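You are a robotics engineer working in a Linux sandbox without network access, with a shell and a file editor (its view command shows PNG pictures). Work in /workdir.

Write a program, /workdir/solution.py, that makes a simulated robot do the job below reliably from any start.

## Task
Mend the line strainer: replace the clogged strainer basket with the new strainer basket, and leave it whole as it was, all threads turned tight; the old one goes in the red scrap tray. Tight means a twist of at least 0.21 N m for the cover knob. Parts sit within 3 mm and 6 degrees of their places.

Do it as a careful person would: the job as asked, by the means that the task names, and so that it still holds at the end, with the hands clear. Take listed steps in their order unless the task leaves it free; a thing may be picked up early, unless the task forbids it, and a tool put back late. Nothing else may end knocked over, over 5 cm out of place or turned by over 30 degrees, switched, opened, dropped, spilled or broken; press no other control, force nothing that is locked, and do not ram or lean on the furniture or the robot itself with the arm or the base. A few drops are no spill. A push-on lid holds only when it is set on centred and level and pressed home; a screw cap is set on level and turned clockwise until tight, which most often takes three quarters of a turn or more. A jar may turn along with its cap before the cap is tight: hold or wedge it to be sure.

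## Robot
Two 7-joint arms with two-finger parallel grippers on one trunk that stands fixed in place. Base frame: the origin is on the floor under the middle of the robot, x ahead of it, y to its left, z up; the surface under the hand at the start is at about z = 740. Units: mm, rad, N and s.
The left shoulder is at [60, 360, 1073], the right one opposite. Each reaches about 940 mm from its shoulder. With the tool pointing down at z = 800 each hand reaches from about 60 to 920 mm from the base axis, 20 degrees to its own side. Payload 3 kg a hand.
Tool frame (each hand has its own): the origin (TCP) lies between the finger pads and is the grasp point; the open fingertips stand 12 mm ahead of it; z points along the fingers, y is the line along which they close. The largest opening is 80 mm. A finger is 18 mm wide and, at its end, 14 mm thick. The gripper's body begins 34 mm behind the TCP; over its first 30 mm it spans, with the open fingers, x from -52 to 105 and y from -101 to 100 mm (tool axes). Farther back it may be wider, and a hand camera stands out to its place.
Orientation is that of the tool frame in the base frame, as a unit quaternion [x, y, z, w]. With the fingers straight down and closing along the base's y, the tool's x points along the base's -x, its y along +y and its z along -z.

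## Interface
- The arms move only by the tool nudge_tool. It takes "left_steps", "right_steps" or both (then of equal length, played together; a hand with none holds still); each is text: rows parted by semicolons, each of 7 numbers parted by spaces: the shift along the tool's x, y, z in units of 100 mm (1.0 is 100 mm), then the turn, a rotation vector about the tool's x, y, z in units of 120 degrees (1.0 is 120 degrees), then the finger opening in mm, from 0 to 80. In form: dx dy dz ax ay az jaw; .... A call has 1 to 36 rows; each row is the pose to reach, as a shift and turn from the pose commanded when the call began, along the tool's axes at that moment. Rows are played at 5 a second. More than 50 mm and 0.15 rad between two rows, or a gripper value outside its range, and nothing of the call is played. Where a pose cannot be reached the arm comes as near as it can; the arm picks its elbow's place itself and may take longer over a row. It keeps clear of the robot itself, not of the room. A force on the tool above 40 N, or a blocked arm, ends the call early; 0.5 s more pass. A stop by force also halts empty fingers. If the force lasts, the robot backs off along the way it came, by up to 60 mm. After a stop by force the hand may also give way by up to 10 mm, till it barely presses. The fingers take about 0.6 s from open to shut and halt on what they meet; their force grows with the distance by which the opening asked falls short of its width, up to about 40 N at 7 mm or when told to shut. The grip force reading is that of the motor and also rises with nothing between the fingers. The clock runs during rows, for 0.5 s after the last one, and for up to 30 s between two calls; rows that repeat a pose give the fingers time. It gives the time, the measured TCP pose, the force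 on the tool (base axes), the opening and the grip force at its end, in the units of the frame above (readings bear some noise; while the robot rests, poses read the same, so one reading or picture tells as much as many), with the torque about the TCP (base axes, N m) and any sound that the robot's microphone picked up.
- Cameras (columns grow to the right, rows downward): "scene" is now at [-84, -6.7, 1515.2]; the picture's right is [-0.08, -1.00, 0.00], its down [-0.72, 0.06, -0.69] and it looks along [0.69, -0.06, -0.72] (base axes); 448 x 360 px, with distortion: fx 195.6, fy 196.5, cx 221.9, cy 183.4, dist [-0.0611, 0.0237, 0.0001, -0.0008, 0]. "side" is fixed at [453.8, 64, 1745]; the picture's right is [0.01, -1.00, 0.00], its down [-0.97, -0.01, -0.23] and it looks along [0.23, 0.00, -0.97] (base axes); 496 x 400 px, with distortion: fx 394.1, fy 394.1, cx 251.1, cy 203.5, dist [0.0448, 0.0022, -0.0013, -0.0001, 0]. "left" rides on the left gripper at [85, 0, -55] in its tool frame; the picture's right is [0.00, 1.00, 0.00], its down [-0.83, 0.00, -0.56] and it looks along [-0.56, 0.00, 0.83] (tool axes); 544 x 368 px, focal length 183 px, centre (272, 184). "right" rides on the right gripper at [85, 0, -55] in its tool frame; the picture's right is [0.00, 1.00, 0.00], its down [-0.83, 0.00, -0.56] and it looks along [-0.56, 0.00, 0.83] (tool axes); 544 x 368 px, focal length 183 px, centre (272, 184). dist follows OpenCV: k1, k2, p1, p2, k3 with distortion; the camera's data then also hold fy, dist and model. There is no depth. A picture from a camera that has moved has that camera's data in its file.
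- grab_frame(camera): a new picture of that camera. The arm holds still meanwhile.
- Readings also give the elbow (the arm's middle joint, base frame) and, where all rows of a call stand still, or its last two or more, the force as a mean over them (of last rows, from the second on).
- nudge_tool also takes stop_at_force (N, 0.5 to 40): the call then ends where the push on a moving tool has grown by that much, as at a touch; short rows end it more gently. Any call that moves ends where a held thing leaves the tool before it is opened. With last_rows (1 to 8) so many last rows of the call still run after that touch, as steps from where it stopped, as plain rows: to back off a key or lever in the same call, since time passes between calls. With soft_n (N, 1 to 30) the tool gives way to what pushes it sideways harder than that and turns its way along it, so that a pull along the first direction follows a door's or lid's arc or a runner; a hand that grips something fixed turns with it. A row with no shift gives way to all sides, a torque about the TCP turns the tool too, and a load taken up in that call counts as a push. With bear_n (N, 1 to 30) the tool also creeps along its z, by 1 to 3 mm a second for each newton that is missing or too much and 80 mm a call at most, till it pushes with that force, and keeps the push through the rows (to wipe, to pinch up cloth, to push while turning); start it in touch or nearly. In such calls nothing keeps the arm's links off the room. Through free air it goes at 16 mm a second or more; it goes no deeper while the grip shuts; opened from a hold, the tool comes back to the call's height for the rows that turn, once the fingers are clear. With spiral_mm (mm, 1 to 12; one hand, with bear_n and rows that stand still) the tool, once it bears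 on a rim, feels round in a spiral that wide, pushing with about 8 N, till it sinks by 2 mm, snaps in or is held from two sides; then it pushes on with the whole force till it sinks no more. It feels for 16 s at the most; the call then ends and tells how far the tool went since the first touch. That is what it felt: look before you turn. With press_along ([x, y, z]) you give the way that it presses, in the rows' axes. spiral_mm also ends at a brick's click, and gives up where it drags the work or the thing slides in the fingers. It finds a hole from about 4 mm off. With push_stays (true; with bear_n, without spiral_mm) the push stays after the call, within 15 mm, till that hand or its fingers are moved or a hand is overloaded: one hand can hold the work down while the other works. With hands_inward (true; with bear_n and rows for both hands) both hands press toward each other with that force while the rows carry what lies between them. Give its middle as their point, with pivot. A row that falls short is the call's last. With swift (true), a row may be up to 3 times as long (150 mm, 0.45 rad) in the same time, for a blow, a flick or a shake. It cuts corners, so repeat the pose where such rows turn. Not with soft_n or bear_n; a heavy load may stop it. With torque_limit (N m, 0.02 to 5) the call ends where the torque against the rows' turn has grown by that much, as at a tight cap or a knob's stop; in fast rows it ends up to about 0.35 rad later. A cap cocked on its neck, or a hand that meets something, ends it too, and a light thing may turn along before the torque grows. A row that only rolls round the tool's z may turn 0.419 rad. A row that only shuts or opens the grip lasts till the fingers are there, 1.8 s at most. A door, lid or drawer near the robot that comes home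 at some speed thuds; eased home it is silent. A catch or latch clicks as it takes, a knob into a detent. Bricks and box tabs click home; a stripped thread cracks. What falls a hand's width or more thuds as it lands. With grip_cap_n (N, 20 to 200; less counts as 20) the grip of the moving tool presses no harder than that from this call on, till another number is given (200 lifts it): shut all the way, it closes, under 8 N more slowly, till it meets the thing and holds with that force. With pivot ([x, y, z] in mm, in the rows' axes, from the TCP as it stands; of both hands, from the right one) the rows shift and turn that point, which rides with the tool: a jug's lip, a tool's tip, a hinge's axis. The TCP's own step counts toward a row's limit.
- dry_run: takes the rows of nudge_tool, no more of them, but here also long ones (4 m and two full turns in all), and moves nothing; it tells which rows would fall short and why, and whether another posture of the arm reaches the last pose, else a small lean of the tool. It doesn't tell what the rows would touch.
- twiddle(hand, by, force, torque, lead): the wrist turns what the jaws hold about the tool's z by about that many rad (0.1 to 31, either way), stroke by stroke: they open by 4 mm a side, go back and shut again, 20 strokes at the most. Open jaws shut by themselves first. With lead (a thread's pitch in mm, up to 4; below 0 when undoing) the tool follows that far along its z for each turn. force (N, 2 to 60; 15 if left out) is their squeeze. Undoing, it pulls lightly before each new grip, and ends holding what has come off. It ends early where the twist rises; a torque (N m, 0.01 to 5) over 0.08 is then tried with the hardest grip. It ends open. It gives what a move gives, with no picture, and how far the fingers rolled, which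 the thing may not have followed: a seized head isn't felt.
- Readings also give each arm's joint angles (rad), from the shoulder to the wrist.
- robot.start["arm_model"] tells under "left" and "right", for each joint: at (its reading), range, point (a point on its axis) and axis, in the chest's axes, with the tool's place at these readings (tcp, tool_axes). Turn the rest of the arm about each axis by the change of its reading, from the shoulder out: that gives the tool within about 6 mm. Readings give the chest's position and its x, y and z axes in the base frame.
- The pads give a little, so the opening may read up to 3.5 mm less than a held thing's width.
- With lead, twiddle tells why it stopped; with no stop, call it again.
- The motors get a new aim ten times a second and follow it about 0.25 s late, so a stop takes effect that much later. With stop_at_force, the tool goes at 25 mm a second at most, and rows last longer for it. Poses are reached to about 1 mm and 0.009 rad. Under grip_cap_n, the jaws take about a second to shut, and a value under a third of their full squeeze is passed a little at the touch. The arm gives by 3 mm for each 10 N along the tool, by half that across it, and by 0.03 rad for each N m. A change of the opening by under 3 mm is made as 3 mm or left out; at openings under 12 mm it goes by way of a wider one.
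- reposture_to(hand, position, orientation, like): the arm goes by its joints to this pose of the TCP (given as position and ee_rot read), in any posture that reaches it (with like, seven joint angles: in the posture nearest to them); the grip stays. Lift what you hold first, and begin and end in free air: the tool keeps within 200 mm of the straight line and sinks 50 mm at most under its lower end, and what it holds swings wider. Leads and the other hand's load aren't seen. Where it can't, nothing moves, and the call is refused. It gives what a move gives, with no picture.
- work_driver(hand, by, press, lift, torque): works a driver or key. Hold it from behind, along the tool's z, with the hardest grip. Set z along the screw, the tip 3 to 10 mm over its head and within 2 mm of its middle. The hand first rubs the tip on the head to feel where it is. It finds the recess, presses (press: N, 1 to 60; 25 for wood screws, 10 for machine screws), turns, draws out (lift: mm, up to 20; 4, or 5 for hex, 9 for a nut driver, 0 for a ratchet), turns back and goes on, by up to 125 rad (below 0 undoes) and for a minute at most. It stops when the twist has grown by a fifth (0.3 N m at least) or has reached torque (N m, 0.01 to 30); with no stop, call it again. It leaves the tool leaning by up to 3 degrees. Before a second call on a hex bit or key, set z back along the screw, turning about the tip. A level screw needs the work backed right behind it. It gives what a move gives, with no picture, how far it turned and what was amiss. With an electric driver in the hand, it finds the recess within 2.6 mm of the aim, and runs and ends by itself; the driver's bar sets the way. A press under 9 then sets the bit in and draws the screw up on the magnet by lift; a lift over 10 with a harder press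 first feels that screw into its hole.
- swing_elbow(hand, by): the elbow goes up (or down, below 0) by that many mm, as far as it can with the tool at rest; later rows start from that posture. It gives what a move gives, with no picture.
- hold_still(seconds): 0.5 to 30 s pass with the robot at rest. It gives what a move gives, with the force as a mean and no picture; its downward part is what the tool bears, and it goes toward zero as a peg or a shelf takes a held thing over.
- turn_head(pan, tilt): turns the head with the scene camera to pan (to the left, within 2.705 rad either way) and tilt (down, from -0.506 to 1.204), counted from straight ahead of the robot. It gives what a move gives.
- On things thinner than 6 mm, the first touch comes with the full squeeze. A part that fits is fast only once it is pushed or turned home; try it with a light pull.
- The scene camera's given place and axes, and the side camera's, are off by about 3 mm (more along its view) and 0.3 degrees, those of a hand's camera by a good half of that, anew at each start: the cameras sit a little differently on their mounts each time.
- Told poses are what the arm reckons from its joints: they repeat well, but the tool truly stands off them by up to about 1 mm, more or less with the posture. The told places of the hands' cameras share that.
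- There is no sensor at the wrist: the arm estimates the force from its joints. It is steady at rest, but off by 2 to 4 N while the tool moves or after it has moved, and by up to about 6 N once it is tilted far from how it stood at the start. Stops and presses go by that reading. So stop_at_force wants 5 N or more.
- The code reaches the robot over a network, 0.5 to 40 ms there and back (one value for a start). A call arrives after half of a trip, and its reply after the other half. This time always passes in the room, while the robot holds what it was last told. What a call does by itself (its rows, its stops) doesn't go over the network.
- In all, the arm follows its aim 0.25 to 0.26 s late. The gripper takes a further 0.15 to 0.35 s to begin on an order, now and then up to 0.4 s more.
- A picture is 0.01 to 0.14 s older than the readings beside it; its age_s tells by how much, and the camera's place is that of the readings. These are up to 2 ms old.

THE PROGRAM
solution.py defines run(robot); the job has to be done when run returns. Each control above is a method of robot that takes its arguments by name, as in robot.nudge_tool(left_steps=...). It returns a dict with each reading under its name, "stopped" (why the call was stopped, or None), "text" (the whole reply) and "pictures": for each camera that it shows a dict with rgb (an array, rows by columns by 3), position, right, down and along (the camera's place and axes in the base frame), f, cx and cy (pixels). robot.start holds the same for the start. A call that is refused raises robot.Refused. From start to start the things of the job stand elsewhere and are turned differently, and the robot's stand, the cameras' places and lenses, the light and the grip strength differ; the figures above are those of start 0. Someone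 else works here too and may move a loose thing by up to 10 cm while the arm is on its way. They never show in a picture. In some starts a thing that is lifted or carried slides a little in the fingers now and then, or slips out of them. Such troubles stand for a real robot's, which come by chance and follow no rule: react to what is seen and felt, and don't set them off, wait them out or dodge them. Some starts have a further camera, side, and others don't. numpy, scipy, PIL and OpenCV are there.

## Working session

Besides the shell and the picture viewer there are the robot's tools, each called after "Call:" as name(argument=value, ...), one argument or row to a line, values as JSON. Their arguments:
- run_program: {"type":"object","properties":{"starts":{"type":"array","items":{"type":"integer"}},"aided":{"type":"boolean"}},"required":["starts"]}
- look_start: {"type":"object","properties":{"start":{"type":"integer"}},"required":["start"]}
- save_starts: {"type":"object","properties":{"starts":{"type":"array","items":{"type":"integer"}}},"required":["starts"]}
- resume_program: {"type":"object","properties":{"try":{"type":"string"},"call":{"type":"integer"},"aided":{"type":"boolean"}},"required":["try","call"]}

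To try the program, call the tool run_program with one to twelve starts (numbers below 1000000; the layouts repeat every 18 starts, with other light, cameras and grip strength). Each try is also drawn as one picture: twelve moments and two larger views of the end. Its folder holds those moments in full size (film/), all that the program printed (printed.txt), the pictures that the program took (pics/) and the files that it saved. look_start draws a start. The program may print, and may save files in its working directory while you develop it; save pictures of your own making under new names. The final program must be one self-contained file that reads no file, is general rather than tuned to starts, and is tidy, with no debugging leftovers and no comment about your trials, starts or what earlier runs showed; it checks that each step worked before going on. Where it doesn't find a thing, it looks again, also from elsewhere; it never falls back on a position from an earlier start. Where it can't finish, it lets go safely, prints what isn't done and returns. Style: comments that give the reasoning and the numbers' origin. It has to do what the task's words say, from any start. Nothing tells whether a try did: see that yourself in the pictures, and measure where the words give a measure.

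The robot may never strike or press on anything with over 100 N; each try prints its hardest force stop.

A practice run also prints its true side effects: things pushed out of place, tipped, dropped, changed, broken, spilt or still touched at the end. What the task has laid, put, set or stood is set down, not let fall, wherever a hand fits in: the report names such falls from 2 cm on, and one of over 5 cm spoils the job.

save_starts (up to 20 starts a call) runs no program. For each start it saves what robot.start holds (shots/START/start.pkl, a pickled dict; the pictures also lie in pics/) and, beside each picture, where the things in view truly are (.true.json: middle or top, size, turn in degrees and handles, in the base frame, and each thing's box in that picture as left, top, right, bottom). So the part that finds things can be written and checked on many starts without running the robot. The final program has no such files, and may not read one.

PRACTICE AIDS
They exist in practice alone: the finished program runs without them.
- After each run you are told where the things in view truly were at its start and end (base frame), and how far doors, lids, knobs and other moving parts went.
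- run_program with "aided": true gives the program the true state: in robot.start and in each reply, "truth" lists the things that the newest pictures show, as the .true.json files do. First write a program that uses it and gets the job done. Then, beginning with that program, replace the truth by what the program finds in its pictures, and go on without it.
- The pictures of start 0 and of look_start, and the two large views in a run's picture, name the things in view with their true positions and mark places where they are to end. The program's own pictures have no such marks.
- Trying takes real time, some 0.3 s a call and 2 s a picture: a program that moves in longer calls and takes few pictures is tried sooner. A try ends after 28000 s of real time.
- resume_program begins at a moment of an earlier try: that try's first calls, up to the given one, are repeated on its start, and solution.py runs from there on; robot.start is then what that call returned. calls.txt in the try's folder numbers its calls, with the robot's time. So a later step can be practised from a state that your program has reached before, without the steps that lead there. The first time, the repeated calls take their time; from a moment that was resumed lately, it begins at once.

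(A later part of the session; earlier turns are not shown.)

View /workdir/v/a.png

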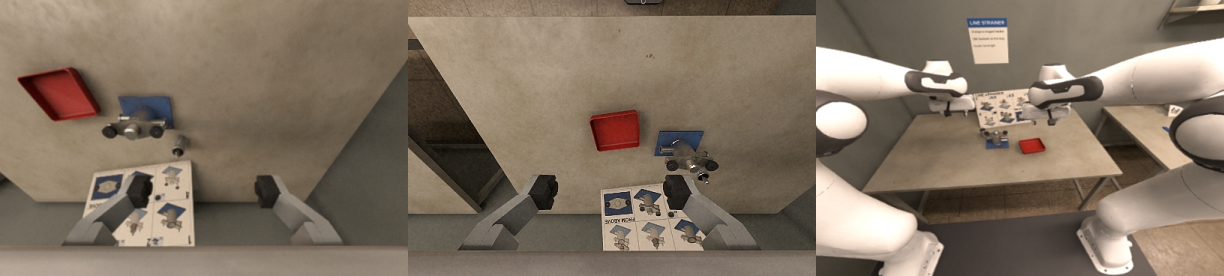

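```bash
cd /workdir && ls && cat mk.sh && wc -l dev/p*.py && cat dev/p0_head.py dev/p1_shape.py
```

```text
__pycache__
dev
dev_bak1
dev_bak2
dev_old
lg.sh
lg2.sh
mk.sh
mont.py
pics
pk.py
runs
shots
solution.py
start0
up.py
v
vk.py
#!/bin/bash
cd /workdir; cat dev/p0_head.py dev/p1_shape.py dev/p2_view.py dev/p3_parts.py dev/p4_arm.py dev/p5_job.py > solution.py
for h in "$@"; do cat dev/$h.py >> solution.py; done
python3 -m pyflakes solution.py 2>/dev/null; python3 -m py_compile solution.py; wc -l solution.py
   73 dev/p0_head.py
  123 dev/p1_shape.py
  257 dev/p2_view.py
  170 dev/p3_parts.py
  202 dev/p4_arm.py
  626 dev/p5_job.py
 1451 total
import collections
import functools
import math

import cv2
import numpy as np
from scipy.spatial import ConvexHull, cKDTree
from scipy.spatial.transform import Rotation

UP = np.array([0.0, 0.0, 1.0])
FLAT = np.array([1.0, 1.0, 0.0])
TABLE = 740.0     # height of the work surface, from the robot's data
NEAREST = 330.0   # with x under this a hand would meet the robot's own trunk


class Trouble(Exception):
    """A step did not work."""


def turn(vector):
    """Rotation matrix of a rotation vector."""
    return cv2.Rodrigues(np.array(vector, float))[0]


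def wrap(angle, period=2 * math.pi):
    return (angle + period / 2) % period - period / 2


def length(vector):
    return float(np.linalg.norm(vector))


def unit(vector):
    return vector / (np.linalg.norm(vector, axis=-1, keepdims=True) + 1e-9)


class Pose:
    """A place (mm) and the axes that go with it, as the columns of R."""

    def __init__(self, p, R=None):
        self.p = np.array(p, float)
        self.R = np.eye(3) if R is None else np.array(R, float)

    def __call__(self, points):
        return np.asarray(points, float) @ self.R.T + self.p

    def local(self, points):
        return (np.asarray(points, float) - self.p) @ self.R

    def __matmul__(self, other):
        return Pose(self(other.p), self.R @ other.R)

    def inverse(self):
        return Pose(-self.p @ self.R, self.R.T)

    def moved(self, shift):
        return Pose(self.p + shift, self.R)

    def spun(self, angle):
        """Turned about its own z."""
        return Pose(self.p, self.R @ turn(UP * angle))

    @property
    def yaw(self):
        return math.atan2(self.R[1, 0], self.R[0, 0])

    @property
    def tilt(self):
        return math.acos(np.clip(self.R[2, 2], -1, 1))


def standing(p, yaw=0.0):
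    return Pose(p, turn(UP * yaw))


# ---------------------------------------------------------------------------
# Shapes: what things look like and where they stand in the way
# ---------------------------------------------------------------------------

# How an edge shows: weights on the change of (R, G, B) from inside to outside.
# Bare steel mirrors its surroundings, so its edges may go either way (EITHER).
DARK, LIGHT, BLUE, RED, EITHER = range(5)
EDGE_WEIGHTS = np.array([[1, 1, 1], [-1, -1, -1], [2, 0, -2], [-2, 2, 0], [1, 1, 1]], np.float32) / 3


def ring(radius, z, x=0.0, y=0.0, n=32):
    a = np.arange(n) * 2 * math.pi / n
    return np.column_stack([x + radius * np.cos(a), y + radius * np.sin(a), np.full(n, z)])


def lathe(*profile, **where):
    """Corners of a round body given by (radius, z) pairs."""
    return np.vstack([ring(r, z, **where) for r, z in profile])


def box(xs, ys, zs):
    """Every combination of these coordinates: a box's corners, or a grid."""
    return np.stack(np.meshgrid(xs, ys, zs, indexing="ij"), -1).reshape(-1, 3).astype(float)


class Shape:
    """Convex solids, whose outlines show as edges and which hide what lies behind them,
    and closed marks (rims, holes) on them. Each comes as (points, edge kind, pixels between
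    samples); a solid of kind None only hides. `hollows` are in the way, but hide nothing."""

    def __init__(self, solids, marks=(), hollows=()):
        self.solids, self.marks = list(solids), list(marks)
        self.bodies = [solid[0] for solid in self.solids] + list(hollows)
        self.points = np.vstack(self.bodies)
        self.faces = [np.unique(ConvexHull(body).equations.round(4), axis=0) for body in self.bodies]
        self.low, self.high = self.points.min(0), self.points.max(0)
        self.middle, self.size = (self.low + self.high) / 2, (self.high - self.low).max()

    def free_share(self, eye, points, margin, hollows=False):
        """How much of the way from the eye to each point (shape's frame) is free
        of the solids, grown by margin: 1 where the point is in sight."""
        free = np.ones(len(points))
        for faces in self.faces if hollows else self.faces[:len(self.solids)]:
            room = margin - faces[:, 3] - faces[:, :3] @ eye
            rate = faces[:, :3] @ (points - eye).T
            at = room[:, None] / np.where(abs(rate) < 1e-9, 1e-9, rate)
            enter = np.where(rate < 0, at, 0).max(0)
            leave = np.where(rate >= 0, at, 1).min(0)
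            free = np.where(enter < leave, np.minimum(free, enter), free)
        return free

    def skin(self):
        """Points about 5 mm apart all over the surface."""
        points = [self.points]
        for corners, faces in zip(self.bodies, self.faces):
            grid = box(*(np.linspace(a, b, int((b - a) / 5) + 2) for a, b in zip(corners.min(0), corners.max(0))))
            outside = (grid @ faces[:, :3].T + faces[:, 3]).max(1)
            points.append(grid[(outside < 0.1) & (outside > -3)])
        return np.vstack(points)

    def edges(self, pose, view, screened=True):
        """Samples of the edges that face the camera (and, if `screened`, that nothing
        hides): points (base frame), outward directions in the picture and edge kinds."""
        points, normals, kinds = [np.zeros((0, 3))], [np.zeros((0, 2))], [np.zeros(0, int)]
        for corners, kind, spacing in self.solids + self.marks:
            if kind is None:
                continue
            uv, depth = view.project(pose(corners))
            if depth.min() < 15:
                continue
            loop = cv2.convexHull(uv.astype(np.float32), returnPoints=False)[:, 0]
            loop = np.r_[loop, loop[0]]
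            step = np.diff(uv[loop], axis=0)
            run = np.r_[0, np.cumsum(np.linalg.norm(step, axis=1))]
            count = int(np.clip(run[-1] / spacing, 4, 400))
            at = np.interp((np.arange(count) + 0.5) * run[-1] / count, run, np.arange(len(run)))
            i, part = at.astype(int), (at % 1)[:, None]
            points.append(corners[loop[i]] * (1 - part) + corners[loop[i + 1]] * part)
            normals.append(unit(step[i] @ [[0, -1], [1, 0]]))
            kinds.append(np.full(count, kind))
        points, normals, kinds = np.vstack(points), np.vstack(normals), np.concatenate(kinds)
        seen = self.free_share(pose.local(view.eye.p), points, -0.6) == 1
        if screened:
            seen &= view.shows(pose(points), self)
        return pose(points[seen]), normals[seen], kinds[seen]


class Ground:
    """Heights of the table and of the things on it, all grown by `margin`, on a
    2 mm grid over what the arms reach. What lies under a thing counts as solid."""

    CORNER, CELL = np.array([-200.0, -1400.0]), 2.0

    def __init__(self, things, margin):
        self.z = np.full((800, 1400), TABLE + margin, np.float32)
        for shape, pose in things:
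            corners = pose(shape.points)
            (i0, j0), (i1, j1) = self.cells(corners.min(0) - 2 * margin), self.cells(corners.max(0) + 2 * margin)
            feet = box(np.arange(i0, i1 + 1), np.arange(j0, j1 + 1), (0,)) * self.CELL + [*self.CORNER, TABLE]
            far = 1e6   # looking down from this high, the lines of sight are plumb
            free = shape.free_share(pose.local(pose.p + UP * far), pose.local(feet), margin, hollows=True)
            patch = self.z[i0:i1 + 1, j0:j1 + 1]
            np.maximum(patch, (TABLE + (1 - free) * far).reshape(patch.shape), out=patch, casting="unsafe")

    def cells(self, points):
        index = ((points[..., :2] - self.CORNER) / self.CELL + 0.5).astype(int)
        return np.clip(index, 0, np.array(self.z.shape) - 1).T

    def height(self, points):
        return self.z[tuple(self.cells(points))]

    def lift(self, points):
        """How far these points have to rise to be clear; below 0 they have room to spare."""
        return float((self.height(points) - points[:, 2]).max())

    def lifts(self, points, shifts):
        """The same for each of these level shifts of the points."""
        strides = np.array([self.z.shape[1], 1])
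        cells = strides @ self.cells(points) + (shifts[:, :2] / self.CELL).round().astype(int) @ strides[:, None]
        return (self.z.take(cells, mode="clip") - points[:, 2].astype(np.float32)).max(1)
```

```bash
cd /workdir && cat dev/p2_view.py dev/p3_parts.py
```

```text
# ---------------------------------------------------------------------------
# Pictures, and fitting shapes to them
# ---------------------------------------------------------------------------

# The hand camera in the tool frame, from the robot's data (axes: right, down, along).
MOUNT = Pose([85, 0, -54.5], [[0, -0.8269, -0.5623], [1, 0, 0], [0, -0.5623, 0.8269]])
CONTRAST = 0.06   # least step of an edge, as a share of the brightness; grain gives about 0.02
CHANCE = 0.2      # the support that an outline gets by chance among other things' edges


def finger_outlines(jaw):
    """The two fingers as convex corner sets in the tool frame: pad, then shank."""
    outlines = []
    for side in (1, -1):
        pad = box((-9, 9), (jaw / 2, jaw / 2 + 14.5), (-6, 11))
        shank = np.vstack([box((-9, 9), (jaw / 2 + 7, jaw / 2 + 16), (-5,)),
                           box((-11, 11), (jaw / 2 + 11, jaw / 2 + 32), (-24,)),
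                           box((-11, 11), (jaw / 2 + 9, jaw / 2 + 34), (-36,))])
        outlines += [pad * [1, side, 1], shank * [1, side, 1]]
    return outlines


class View:
    """A hand camera's picture. `mount` is where that camera really sits in the
    tool frame; `things` are the parts that may hide others."""

    def __init__(self, picture, tcp, jaw, mount, things=()):
        # The place is the arm's own reading, by which it is also steered; the axes
        # come with the picture, which gives them to more digits.
        u, _, vt = np.linalg.svd(np.column_stack([picture[k] for k in ("right", "down", "along")]))
        self.tool = Pose(tcp, u @ vt @ MOUNT.R.T)
        self.rgb = np.asarray(picture["rgb"], np.float32)
        self.f = picture["f"]
        self.centre = np.array([picture["cx"], picture["cy"]]) - 0.5   # array indices count from pixel middles
        self.jaw, self.things = jaw, things
        self.held = {part: part.pose for part in things if isinstance(part.base, Arm)}
        self.smooth = cv2.GaussianBlur(self.rgb, (0, 0), 0.6)
        self.level = cv2.GaussianBlur(self.rgb.mean(2), (0, 0), 3) + 12
        self._slopes, self._edgy = {}, None
        self.set_mount(mount)

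    def set_mount(self, mount):
        self.eye = self.tool @ mount
        # Pixels where the fingers or the gripper's body stand before the scene.
        self.own = np.zeros(self.rgb.shape[:2], np.uint8)
        for corners in finger_outlines(self.jaw):
            self.paint(self.own, self.tool(corners))
        self.own[int(self.project(self.tool([[20, 0, -36]]))[0][0, 1]):] = 1
        self.own = cv2.dilate(self.own, np.ones((5, 5), np.uint8))
        self.own[:4] = self.own[:, :4] = self.own[:, -4:] = 1

    def project(self, points):
        q = self.eye.local(points)
        return self.f * q[..., :2] / np.maximum(q[..., 2:], 1) + self.centre, q[..., 2]

    def paint(self, mask, corners):
        uv, depth = self.project(corners)
        if depth.min() > 5:
            cv2.fillConvexPoly(mask, cv2.convexHull(uv.round().astype(np.int32)), 1)

    def on_level(self, uv, z):
        """Where the rays through these pixels meet the height z."""
        uv = np.atleast_2d(uv)
        rays = np.column_stack([(uv - self.centre) / self.f, np.ones(len(uv))]) @ self.eye.R.T
        return self.eye.p + rays * ((z - self.eye.p[2]) / np.minimum(rays[:, 2], -1e-3))[:, None]

    def pixels(self, uv):
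        """Nearest (rows, columns), kept inside the picture."""
        h, w = self.own.shape
        return (np.clip(uv[..., 1] + 0.5, 0, h - 1).astype(int),
                np.clip(uv[..., 0] + 0.5, 0, w - 1).astype(int))

    def shows(self, points, of=None):
        """Which points are in plain sight; the shape that they are `of` doesn't hide them."""
        seen = self.own[self.pixels(self.project(points)[0])] == 0
        for part in self.things:
            pose = self.held.get(part) or part.pose
            if pose is not None and part.shape is not of:
                seen &= part.shape.free_share(pose.local(self.eye.p), pose.local(points), 0.3) == 1
        return seen

    def find_edges(self, uv, normals, kinds, reach):
        """Look along each normal, `reach` pixels either way, for the best edge of
        its kind. Gives its distance (to a fraction of a pixel) and contrast."""
        s = np.arange(-reach - 1.75, reach + 1.76, 0.25)
        line = uv[:, None] + normals[:, None] * s[:, None]
        aside = (normals @ [[0, 0.8], [-0.8, 0]])[:, None]
        colour = sum(cv2.remap(self.smooth, (line + k * aside).astype(np.float32), None, cv2.INTER_LINEAR,
                               borderMode=cv2.BORDER_REPLICATE) for k in (-1, 0, 1)) / 3
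        value = np.einsum("nsc,nc->ns", colour, EDGE_WEIGHTS[kinds])
        step, s = value[:, 8:] - value[:, :-8], s[4:-4]
        step = np.where((kinds == EITHER)[:, None], abs(step), step) / self.level[self.pixels(uv)][:, None]
        # Among edges that are all clear the nearer one wins, not the stronger one.
        peak = (step[:, 3:-3] >= step[:, 2:-4]) & (step[:, 3:-3] >= step[:, 4:-2])
        merit = np.sqrt(np.maximum(step[:, 3:-3], 0)) * peak * np.exp(-0.5 * (s[3:-3] / (0.8 * reach)) ** 2)
        i, rows = merit.argmax(1) + 3, np.arange(len(uv))
        top = np.maximum(step[rows[:, None], i[:, None] + np.arange(-3, 4)] - 0.6 * step[rows, i][:, None], 1e-9)
        return s[i] + 0.25 * top @ np.arange(-3, 4) / top.sum(1), step[rows, i] * (merit.max(1) > 0)

    def slopes(self, blur):
        """Change of colour to the right and downward, for each edge kind, at this
        blur (pixels); a clear edge gives 1. Where the hand is, it is 0."""
        if blur not in self._slopes:
            soft = cv2.GaussianBlur(self.rgb, (0, 0), blur) @ EDGE_WEIGHTS.T
            scale = (self.own == 0) * (blur + 0.5) / (8 * 0.8 * CONTRAST * self.level)
            self._slopes[blur] = [cv2.Sobel(soft, -1, *d) * scale[..., None] for d in ((1, 0), (0, 1))]
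        return self._slopes[blur]

    def support(self, points, normals, kinds, blur):
        """How well edges of these kinds and directions lie near these points, 0 to 1."""
        at = self.pixels(self.project(points)[0]) + (kinds,)
        gx, gy = (g[at] for g in self.slopes(blur))
        across = gx * normals[:, 0] + gy * normals[:, 1]
        along = gx * normals[:, 1] - gy * normals[:, 0]
        return np.clip(np.where(kinds == EITHER, abs(across), across) - 2 * abs(along), 0, 1)

    def clutter(self, corners):
        """How many pixels of clear edges lie within the outline of these corners."""
        inside = np.zeros_like(self.own)
        self.paint(inside, corners)
        if self._edgy is None:
            self._edgy = (np.hypot(*self.slopes(1)).max(2) > 1.5).astype(np.uint8)
        return cv2.countNonZero(inside & self._edgy)


def pad_edges(jaw):
    """Points on the borders of the dark finger pads, directions along those
    borders, and a point inside the pad, in the tool frame. The sizes are measured
    from hand-camera pictures; y counts outward from the pad's face."""
    borders = [((8.5, 2.5, 10.1), (8.5, 7.7, 10.1)), ((8.5, 9.24, 8.6), (8.5, 9.4, -3.6)),
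               ((5.5, 8.11, -5.07), (-6.5, 8.11, -5.07)), ((-8.5, 2, -5.07), (-8.5, 6.6, -5.07))]
    points, along, inside = [], [], []
    for side in (1, -1):
        for ends in borders:
            a, b = (np.add(ends, [0, jaw / 2, 0])) * [1, side, 1]
            points.append(np.linspace(a, b, 8))
            along.append(np.tile(b - a, (8, 1)))
            inside.append(np.tile([0, side * (jaw / 2 + 4), 0], (8, 1)))
    return np.vstack(points), np.vstack(along), np.vstack(inside)


def edge_rows(view, points, normals, motions):
    """Pixels that each point moves along its normal, for each of the motions."""
    uv = view.project(points)[0]
    return np.column_stack([((view.project(points + 1e-3 * m)[0] - uv) * normals).sum(1) / 1e-3 for m in motions])


def robust_step(rows, offsets, weights, scale, prior, pull):
    """Least squares that ignores stray edges (Cauchy weights), with a prior."""
    step = np.zeros(rows.shape[1])
    for widen in (4, 2, 1, 1):
        w = weights / (1 + ((offsets - rows @ step) / (scale * widen)) ** 2) ** 2
        step = np.linalg.solve(rows.T @ (rows * w[:, None]) + np.diag(prior), rows.T @ (w * offsets) + prior * pull)
    return step


def calibrate(views):
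    """Where the camera really sits on its hand, from the finger pads in its pictures.
    The pads lie at the grasp point, so the error vanishes just where it matters.
    Gives the mount and the share of the pads' edges that agree with it."""
    spread = np.array([1, 1, 1.8, 0.003, 0.003, 0.003])   # how far the mounts are said to be off (mm, rad)
    total, mount, agree = np.zeros(6), MOUNT, 0.0
    for reach in (8, 6, 4, 2.5, 2, 2):
        rows, offsets, weights = [], [], []
        for view in views:
            view.eye = view.tool @ mount
            points, along, inside = pad_edges(view.jaw)
            uv, ahead, within = (view.project(view.tool(p))[0] for p in (points, points + 1e-3 * along, inside))
            normals = unit((ahead - uv) @ [[0, -1], [1, 0]])
            normals *= np.sign(((uv - within) * normals).sum(1))[:, None]
            offset, contrast = view.find_edges(uv, normals, np.full(len(uv), DARK), reach)
            points, axes = view.tool(points), view.eye.R.T
            motions = [-a for a in axes] + [-np.cross(a, points - view.eye.p) for a in axes]
            rows.append(edge_rows(view, points, normals, motions))
            offsets.append(offset)
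            weights.append(contrast > 4 * CONTRAST)
        rows, offsets, weights = np.vstack(rows), np.concatenate(offsets), np.concatenate(weights)
        total += robust_step(rows, offsets, weights / 0.3 ** 2, reach / 4, 1 / spread ** 2, -total)
        mount = MOUNT @ Pose(total[:3], turn(total[3:]))
        agree = np.mean(weights & (abs(offsets) < 0.6))
    return mount, agree


class Match:
    """A pose, how many of the shape's edge samples were found there, and what share
    that is of those in sight. `merit` ranks rivals: a missing edge counts against."""

    def __init__(self, pose, found=0, sought=0):
        self.pose, self.found, self.share = pose, found, found / max(sought, 1)
        self.merit = found - 0.6 * (sought - found) if found else -math.inf


def fit(shape, pose, views, freedom, reaches=(5, 3, 2, 1.5, 1.5), frame=None):
    """Move a shape until its edges lie on those in the views. `freedom` says how far it
    may be from `pose`: three shifts (mm) along and three turns (rad) about the axes of
    `frame` (else the base's axes, at the shape's middle), 0 where it is known."""
    free = np.flatnonzero(freedom)
    prior, total = 1 / np.array(freedom, float)[free] ** 2, np.zeros(6)
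    for reach in reaches:
        about = frame or Pose(pose(shape.middle))
        rows, offsets, weights = [], [], []
        for view in views:
            points, normals, kinds = shape.edges(pose, view)
            if len(points):
                offset, contrast = view.find_edges(view.project(points)[0], normals, kinds, reach)
                motions = [about.R[:, k] if k < 3 else np.cross(about.R[:, k - 3], points - about.p) for k in free]
                rows.append(edge_rows(view, points, normals, motions))
                offsets.append(offset)
                weights.append(np.clip(contrast / CONTRAST - 0.5, 0, 2) / 2)
        if sum(map(len, offsets)) < 15:
            return Match(pose)
        rows, offsets, weights = np.vstack(rows), np.concatenate(offsets), np.concatenate(weights)
        step = np.zeros(6)
        step[free] = robust_step(rows, offsets, weights, reach / 2.5, prior, -total[free])
        total += step
        pose = about @ Pose(step[:3], turn(step[3:])) @ about.inverse() @ pose
    found = (weights > 0.25) & (abs(offsets - rows @ step[free]) < 0.9)
    return Match(pose, found.sum(), len(found))


def evidence(shape, pose, views, blur=1):
    """A quick measure of how well a pose agrees with the views."""
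    return sum((view.support(*shape.edges(pose, view), blur) - CHANCE).sum() for view in views)


def scan(shape, attitudes, views, tile, half, ground=None):
    """Slide the shape, in each attitude, over the square that lies `half` mm to each side of `tile`,
    and over what stands on the `ground` there. Gives the best (support, pose, blur) of each."""
    reach = half + shape.size / 2
    steps = np.arange(-reach, reach, 4)
    top = max(0.0, ground.lift(tile + box(steps, steps, (0,)))) if ground else 0.0
    room = tile + box((-reach, reach), (-reach, reach), (0, top + shape.high[2]))
    blurs, pitch = {}, half
    for view in views:
        pixel = view.project(tile + UP * top / 2)[1] / view.f
        if pixel > 0.2 and view.clutter(room) >= shape.size / pixel:
            # Blurred by a thirtieth of its size, a shape is still found when 5 degrees off.
            blurs[view] = int(np.clip(shape.size / pixel / 30 + 0.5, 1, 4))
            pitch = min(pitch, 1.4 * blurs[view] * pixel)
    steps = np.linspace(-half, half, int(2 * half / pitch) + 2)
    grid, best = box(steps, steps, (0,)), []
    for attitude in attitudes if blurs else ():
        start, shifts = attitude.moved(tile), grid
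        if top > 1:
            lifts = ground.lifts(start(shape.skin), grid)
            # Studs go into holes and stems into recesses, so it may lie lower than the heights say.
            shifts = np.vstack([(grid + UP * (lifts - sink)[:, None])[lifts > sink - 1] for sink in (0, 7, 14)])
        middle, total = shifts.mean(0), np.zeros(len(shifts))
        for view, blur in blurs.items():
            points, normals, kinds = (a[::blur] for a in shape.edges(start.moved(middle), view, screened=False))
            if len(points) > 10:
                support = view.support(points + (shifts - middle)[:, None], normals, kinds, blur).mean(1)
                total += np.maximum(support - CHANCE, 0)
        best.append((total.max(), start.moved(shifts[total.argmax()]), max(blurs.values())))
    return sorted(best, key=lambda lead: -lead[0])


# ---------------------------------------------------------------------------
# The parts (mm; measured in hand-camera pictures; z counts from each part's foot)
# ---------------------------------------------------------------------------

STUD = 57.9          # the studs stand this far either way along the housing's x
COVER_SEAT = 96.0    # where the cover lies on the housing
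KNOB_SEAT = 103.0    # where a tight knob bears on the cover
BASKET_SEAT = 22.0   # where a basket stands in the housing
THREAD = 6.0         # a knob rises this far before it is free, at 1 mm a turn
TRAY_FLOOR = 4.0
SURE = 0.5           # from close by a right fit finds 0.55 to 0.95 of the edges, a wrong one under 0.45
LIKELY = 0.4         # from afar, enough to go and have a closer look


def housing_shape():
    solids = [(box((-74, 74), (-53.8, 53.8), (0, 11)), BLUE, 3),    # foot plate
              (lathe((29, 11), (29, 91.5), n=16), None, 0),          # body
              (box((-78, 78), (-13, 13), (20, 80)), None, 0)]        # pipes
    for end in (1, -1):                                              # lugs and their studs
        solids += [(box((27 * end, 70.2 * end), (-11.2, 11.2), (86, 95)), EITHER, 3),
                   (lathe((2.8, 95), (2.8, 117.5), x=STUD * end, n=12), EITHER, 2)]
    seal = [(ring(28, COVER_SEAT), RED, 2), (ring(24.7, COVER_SEAT), BLUE, 2)]
    return Shape(solids, seal, [lathe((29, 91.5), (28, COVER_SEAT), n=16)])


def cover_shape():
    plate = np.vstack([ring(r, z, x=x) for r, x in ((29.1, 0), (12.9, STUD), (12.9, -STUD)) for z in (0, 7)])
    holes = [(ring(3.35, z, x=x, n=16), DARK, 1) for x in (STUD, -STUD) for z in (0, 7)]
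    return Shape([(plate, EITHER, 2), (lathe((16.7, 7), (16.7, 27)), EITHER, 2),
                  (lathe((17.3, 27), (17.3, 29.9), (12.95, 33.9)), EITHER, 2)],
                 [(ring(12.95, 33.9), EITHER, 2)] + holes)


def knob_shape():
    return Shape([(lathe((15.1, 6.1), (16.4, 7.1), (16.4, 15.7), (15.5, 17.4)), DARK, 2),
                  (lathe((8.5, 0), (8.5, 6.1)), None, 0)],
                 [(ring(8.5, 0), LIGHT, 2)])   # the brass hub's face


def basket_shape():
    return Shape([(lathe((20.2, 0), (21.1, 1.2), (21.1, 70.6), (20.2, 71.8)), EITHER, 2),
                  (lathe((7, 76.7), (7, 96.5), (4.8, 99.4)), EITHER, 2)],
                 [(ring(17.65, 71.8), DARK, 2)])


def tray_shape():
    outline = np.vstack([ring(r, z, x=x, y=y, n=12) for x in (-63, 63) for y in (-53, 53) for r, z in ((7.5, 0), (12, 29))])
    walls = [box((66 * s, 70 * s), (-58, 58), (0, 29)) for s in (1, -1)]
    walls += [box((-68, 68), (56 * s, 60 * s), (0, 29)) for s in (1, -1)]
    floor = box((-68, 68), (-58, 58), (0, TRAY_FLOOR))
    return Shape([(corners, None, 0) for corners in walls + [floor]], [(outline, RED, 3)])


def leaflet_shape():
    """The instructions stand on the table like a tent, their light face toward the robot."""
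    tent = np.vstack([box((-210, 210), (-96.5, 96.5), (0,)), box((-210, 210), (0,), (265,))])
    return Shape([(tent, None, 0)], [(tent[tent[:, 1] >= 0] + [0, 1, 0], LIGHT, 3)])


def joined(*placed):
    """One shape made of several (shape, shift) pairs."""
    return Shape(*([(corners + shift, kind, spacing) for shape, shift in placed
                    for corners, kind, spacing in getattr(shape, which)] for which in ("solids", "marks")))


class Room:
    """What a thing rides on when it stands by itself."""
    pose = Pose([0, 0, 0])


class Part:
    """A thing of the job. It rides on a `base` (the room, another part or a hand) at the
    pose `local`, which is None while it is lost. It can come to rest at these `tilts` (degrees
    about its x), and from up to `steady` degrees it settles on its foot. It is taken at one of
    the heights `grips`, where it is round and `width` wide, with the fingers opened to `jaw`."""

    def __init__(self, name, shape, is_round=False, tilts=(0,), steady=0, grips=(), width=0.0, jaw=0.0):
        self.name, self.shape, self.is_round = name, shape, is_round
        self.tilts, self.steady, self.grips, self.width, self.jaw = tilts, steady, grips, width, jaw
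        self.base, self.local, self.last_seen = Room, None, None
        self.sure, self.doubted = SURE, None

    @property
    def pose(self):
        return None if self.local is None or self.base.pose is None else self.base.pose @ self.local

    @pose.setter
    def pose(self, pose):
        self.local = self.base.pose.inverse() @ pose

    def lose(self):
        self.base, self.local, self.last_seen = Room, None, self.pose or self.last_seen

    def laid(self, axes):
        """The part with these axes, its lowest point at the height 0 and its middle over the origin."""
        return Pose(-(axes @ self.shape.middle) * FLAT - UP * (self.shape.points @ axes[2]).min(), axes)

    def rest(self, tilt, yaw):
        return self.laid(turn(UP * yaw) @ turn([math.radians(tilt), 0, 0]))

    def rests(self):
        """All ways to rest that look different, 10 degrees apart."""
        counts = {tilt: 36 if tilt % 180 else 1 if self.is_round else 18 for tilt in self.tilts}
        return [self.rest(tilt, math.radians(10 * k)) for tilt in self.tilts for k in range(counts[tilt])]

    def leanings(self, yaw):
        """Ways to be propped up, some 12 degrees apart. What is caught as it falls hasn't spun far."""
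        tilts = np.radians(np.arange(12, 130 if self.is_round else 70, 12))
        axes = np.vstack([ring(tilt, 0, n=round(30 * math.sin(tilt))) for tilt in tilts])
        spins = [0] if self.is_round else np.radians(np.arange(-30, 31, 10))
        return [self.laid(turn(axis) @ turn(UP * (yaw + spin))) for axis in axes for spin in spins]

    def refine(self, pose, views, reach):
        """Fit the part from a pose that is up to `reach` pixels off. One view can't tell
        height from distance, so the height is then kept; two also show a thing that is propped up."""
        reaches = (reach, 0.6 * reach, 3, 2, 1.5, 1.5)
        stereo = len(views) > 1 and bool(self.grips)

        def at_its_tilt(start):
            yaw = 0 if self.is_round and start.tilt < 0.01 else 0.1
            return fit(self.shape, start, views, (5, 5, 2 * stereo, 0, 0, yaw), reaches)

        matches = [at_its_tilt(pose)]
        if stereo:
            matches.append(fit(self.shape, pose, views, (5, 5, 5, 0.2, 0.2, 0.2), (1.5 * reach, reach) + reaches))
            loose, top = matches[-1].pose, UP * self.shape.high[2] * 0.7
            if loose.tilt < 0.35:
                matches.append(at_its_tilt(standing(loose(top) - top, loose.yaw)))
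        # A tilt lets any shape meet a few more edges, so it has to be clearly better to be believed.
        for match in matches:
            resting = min(abs(match.pose.tilt - math.radians(tilt)) for tilt in self.tilts) < 0.01
            match.merit -= match.found * (0.08 * (match.pose.tilt > 0.01) + 0.12 * (not resting))
        return max(matches, key=lambda match: match.merit)

    def best(self, leads, views, ground, guesses=()):
        """The best match that starts from the leads of a scan or from a guess."""
        # The scan minds neither what hides a pose nor whether something else is there.
        leads = [(pose, blur) for _, pose, blur in sorted(leads, key=lambda lead: -lead[0])[:300]
                 if ground.lift(pose(self.shape.skin)) < 16][:120]
        starts = []
        for group, count in ((leads, 10), ([(pose, 2) for pose in guesses], 3)):
            starts += sorted(group, key=lambda lead: -evidence(self.shape, lead[0], views, lead[1]))[:count]
        matches = [self.refine(pose, views, 2 + 2 * blur) for pose, blur in starts]
        # A fit that ends in mid-air, or inside something, has followed other edges.
        sound = [match for match in matches if -8 < ground.lift(match.pose(self.shape.skin)) < 16
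                 or any(length(match.pose.p - pose.p) < 6 for pose in guesses)]
        return max(sound, key=lambda match: match.merit, default=Match(None))

    def search(self, views, ground, centre, radius, guesses=()):
        """The best match among the guesses and all ways to rest within `radius` of `centre`."""
        rests, half = self.rests(), max(20.0, self.shape.size / 4)
        count = int(radius / half / 2 + 0.5)
        steps = np.arange(-count, count + 1) * 2 * half
        # A thing that is carried may have come down on top of another one.
        leads = [lead for tile in box(steps, steps, (TABLE,)) + centre * FLAT if tile[0] > NEAREST
                 for lead in scan(self.shape, rests, views, tile, half, ground if self.grips else None)[:3]]
        return self.best(leads, views, ground, guesses)

    def search_propped(self, views, ground, fell):
        """The best match among the ways to lean on something near the pose from which it fell."""
        tile = fell(self.shape.middle) * FLAT + UP * TABLE
        if ground.lift(tile + box(*[np.arange(-100, 101, 4)] * 2, (0,))) < 1:
            return Match(None)
        return self.best(scan(self.shape, self.leanings(fell.yaw), views, tile, 65, ground), views, ground)

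    def admits(self, grasp):
        """Whether the open hand can slide along its fingers into this pose (the part's frame)."""
        return self.shape.free_share(grasp(-UP * 1e5), grasp(hand_skin(self.jaw)), 1.0).min() == 1
```

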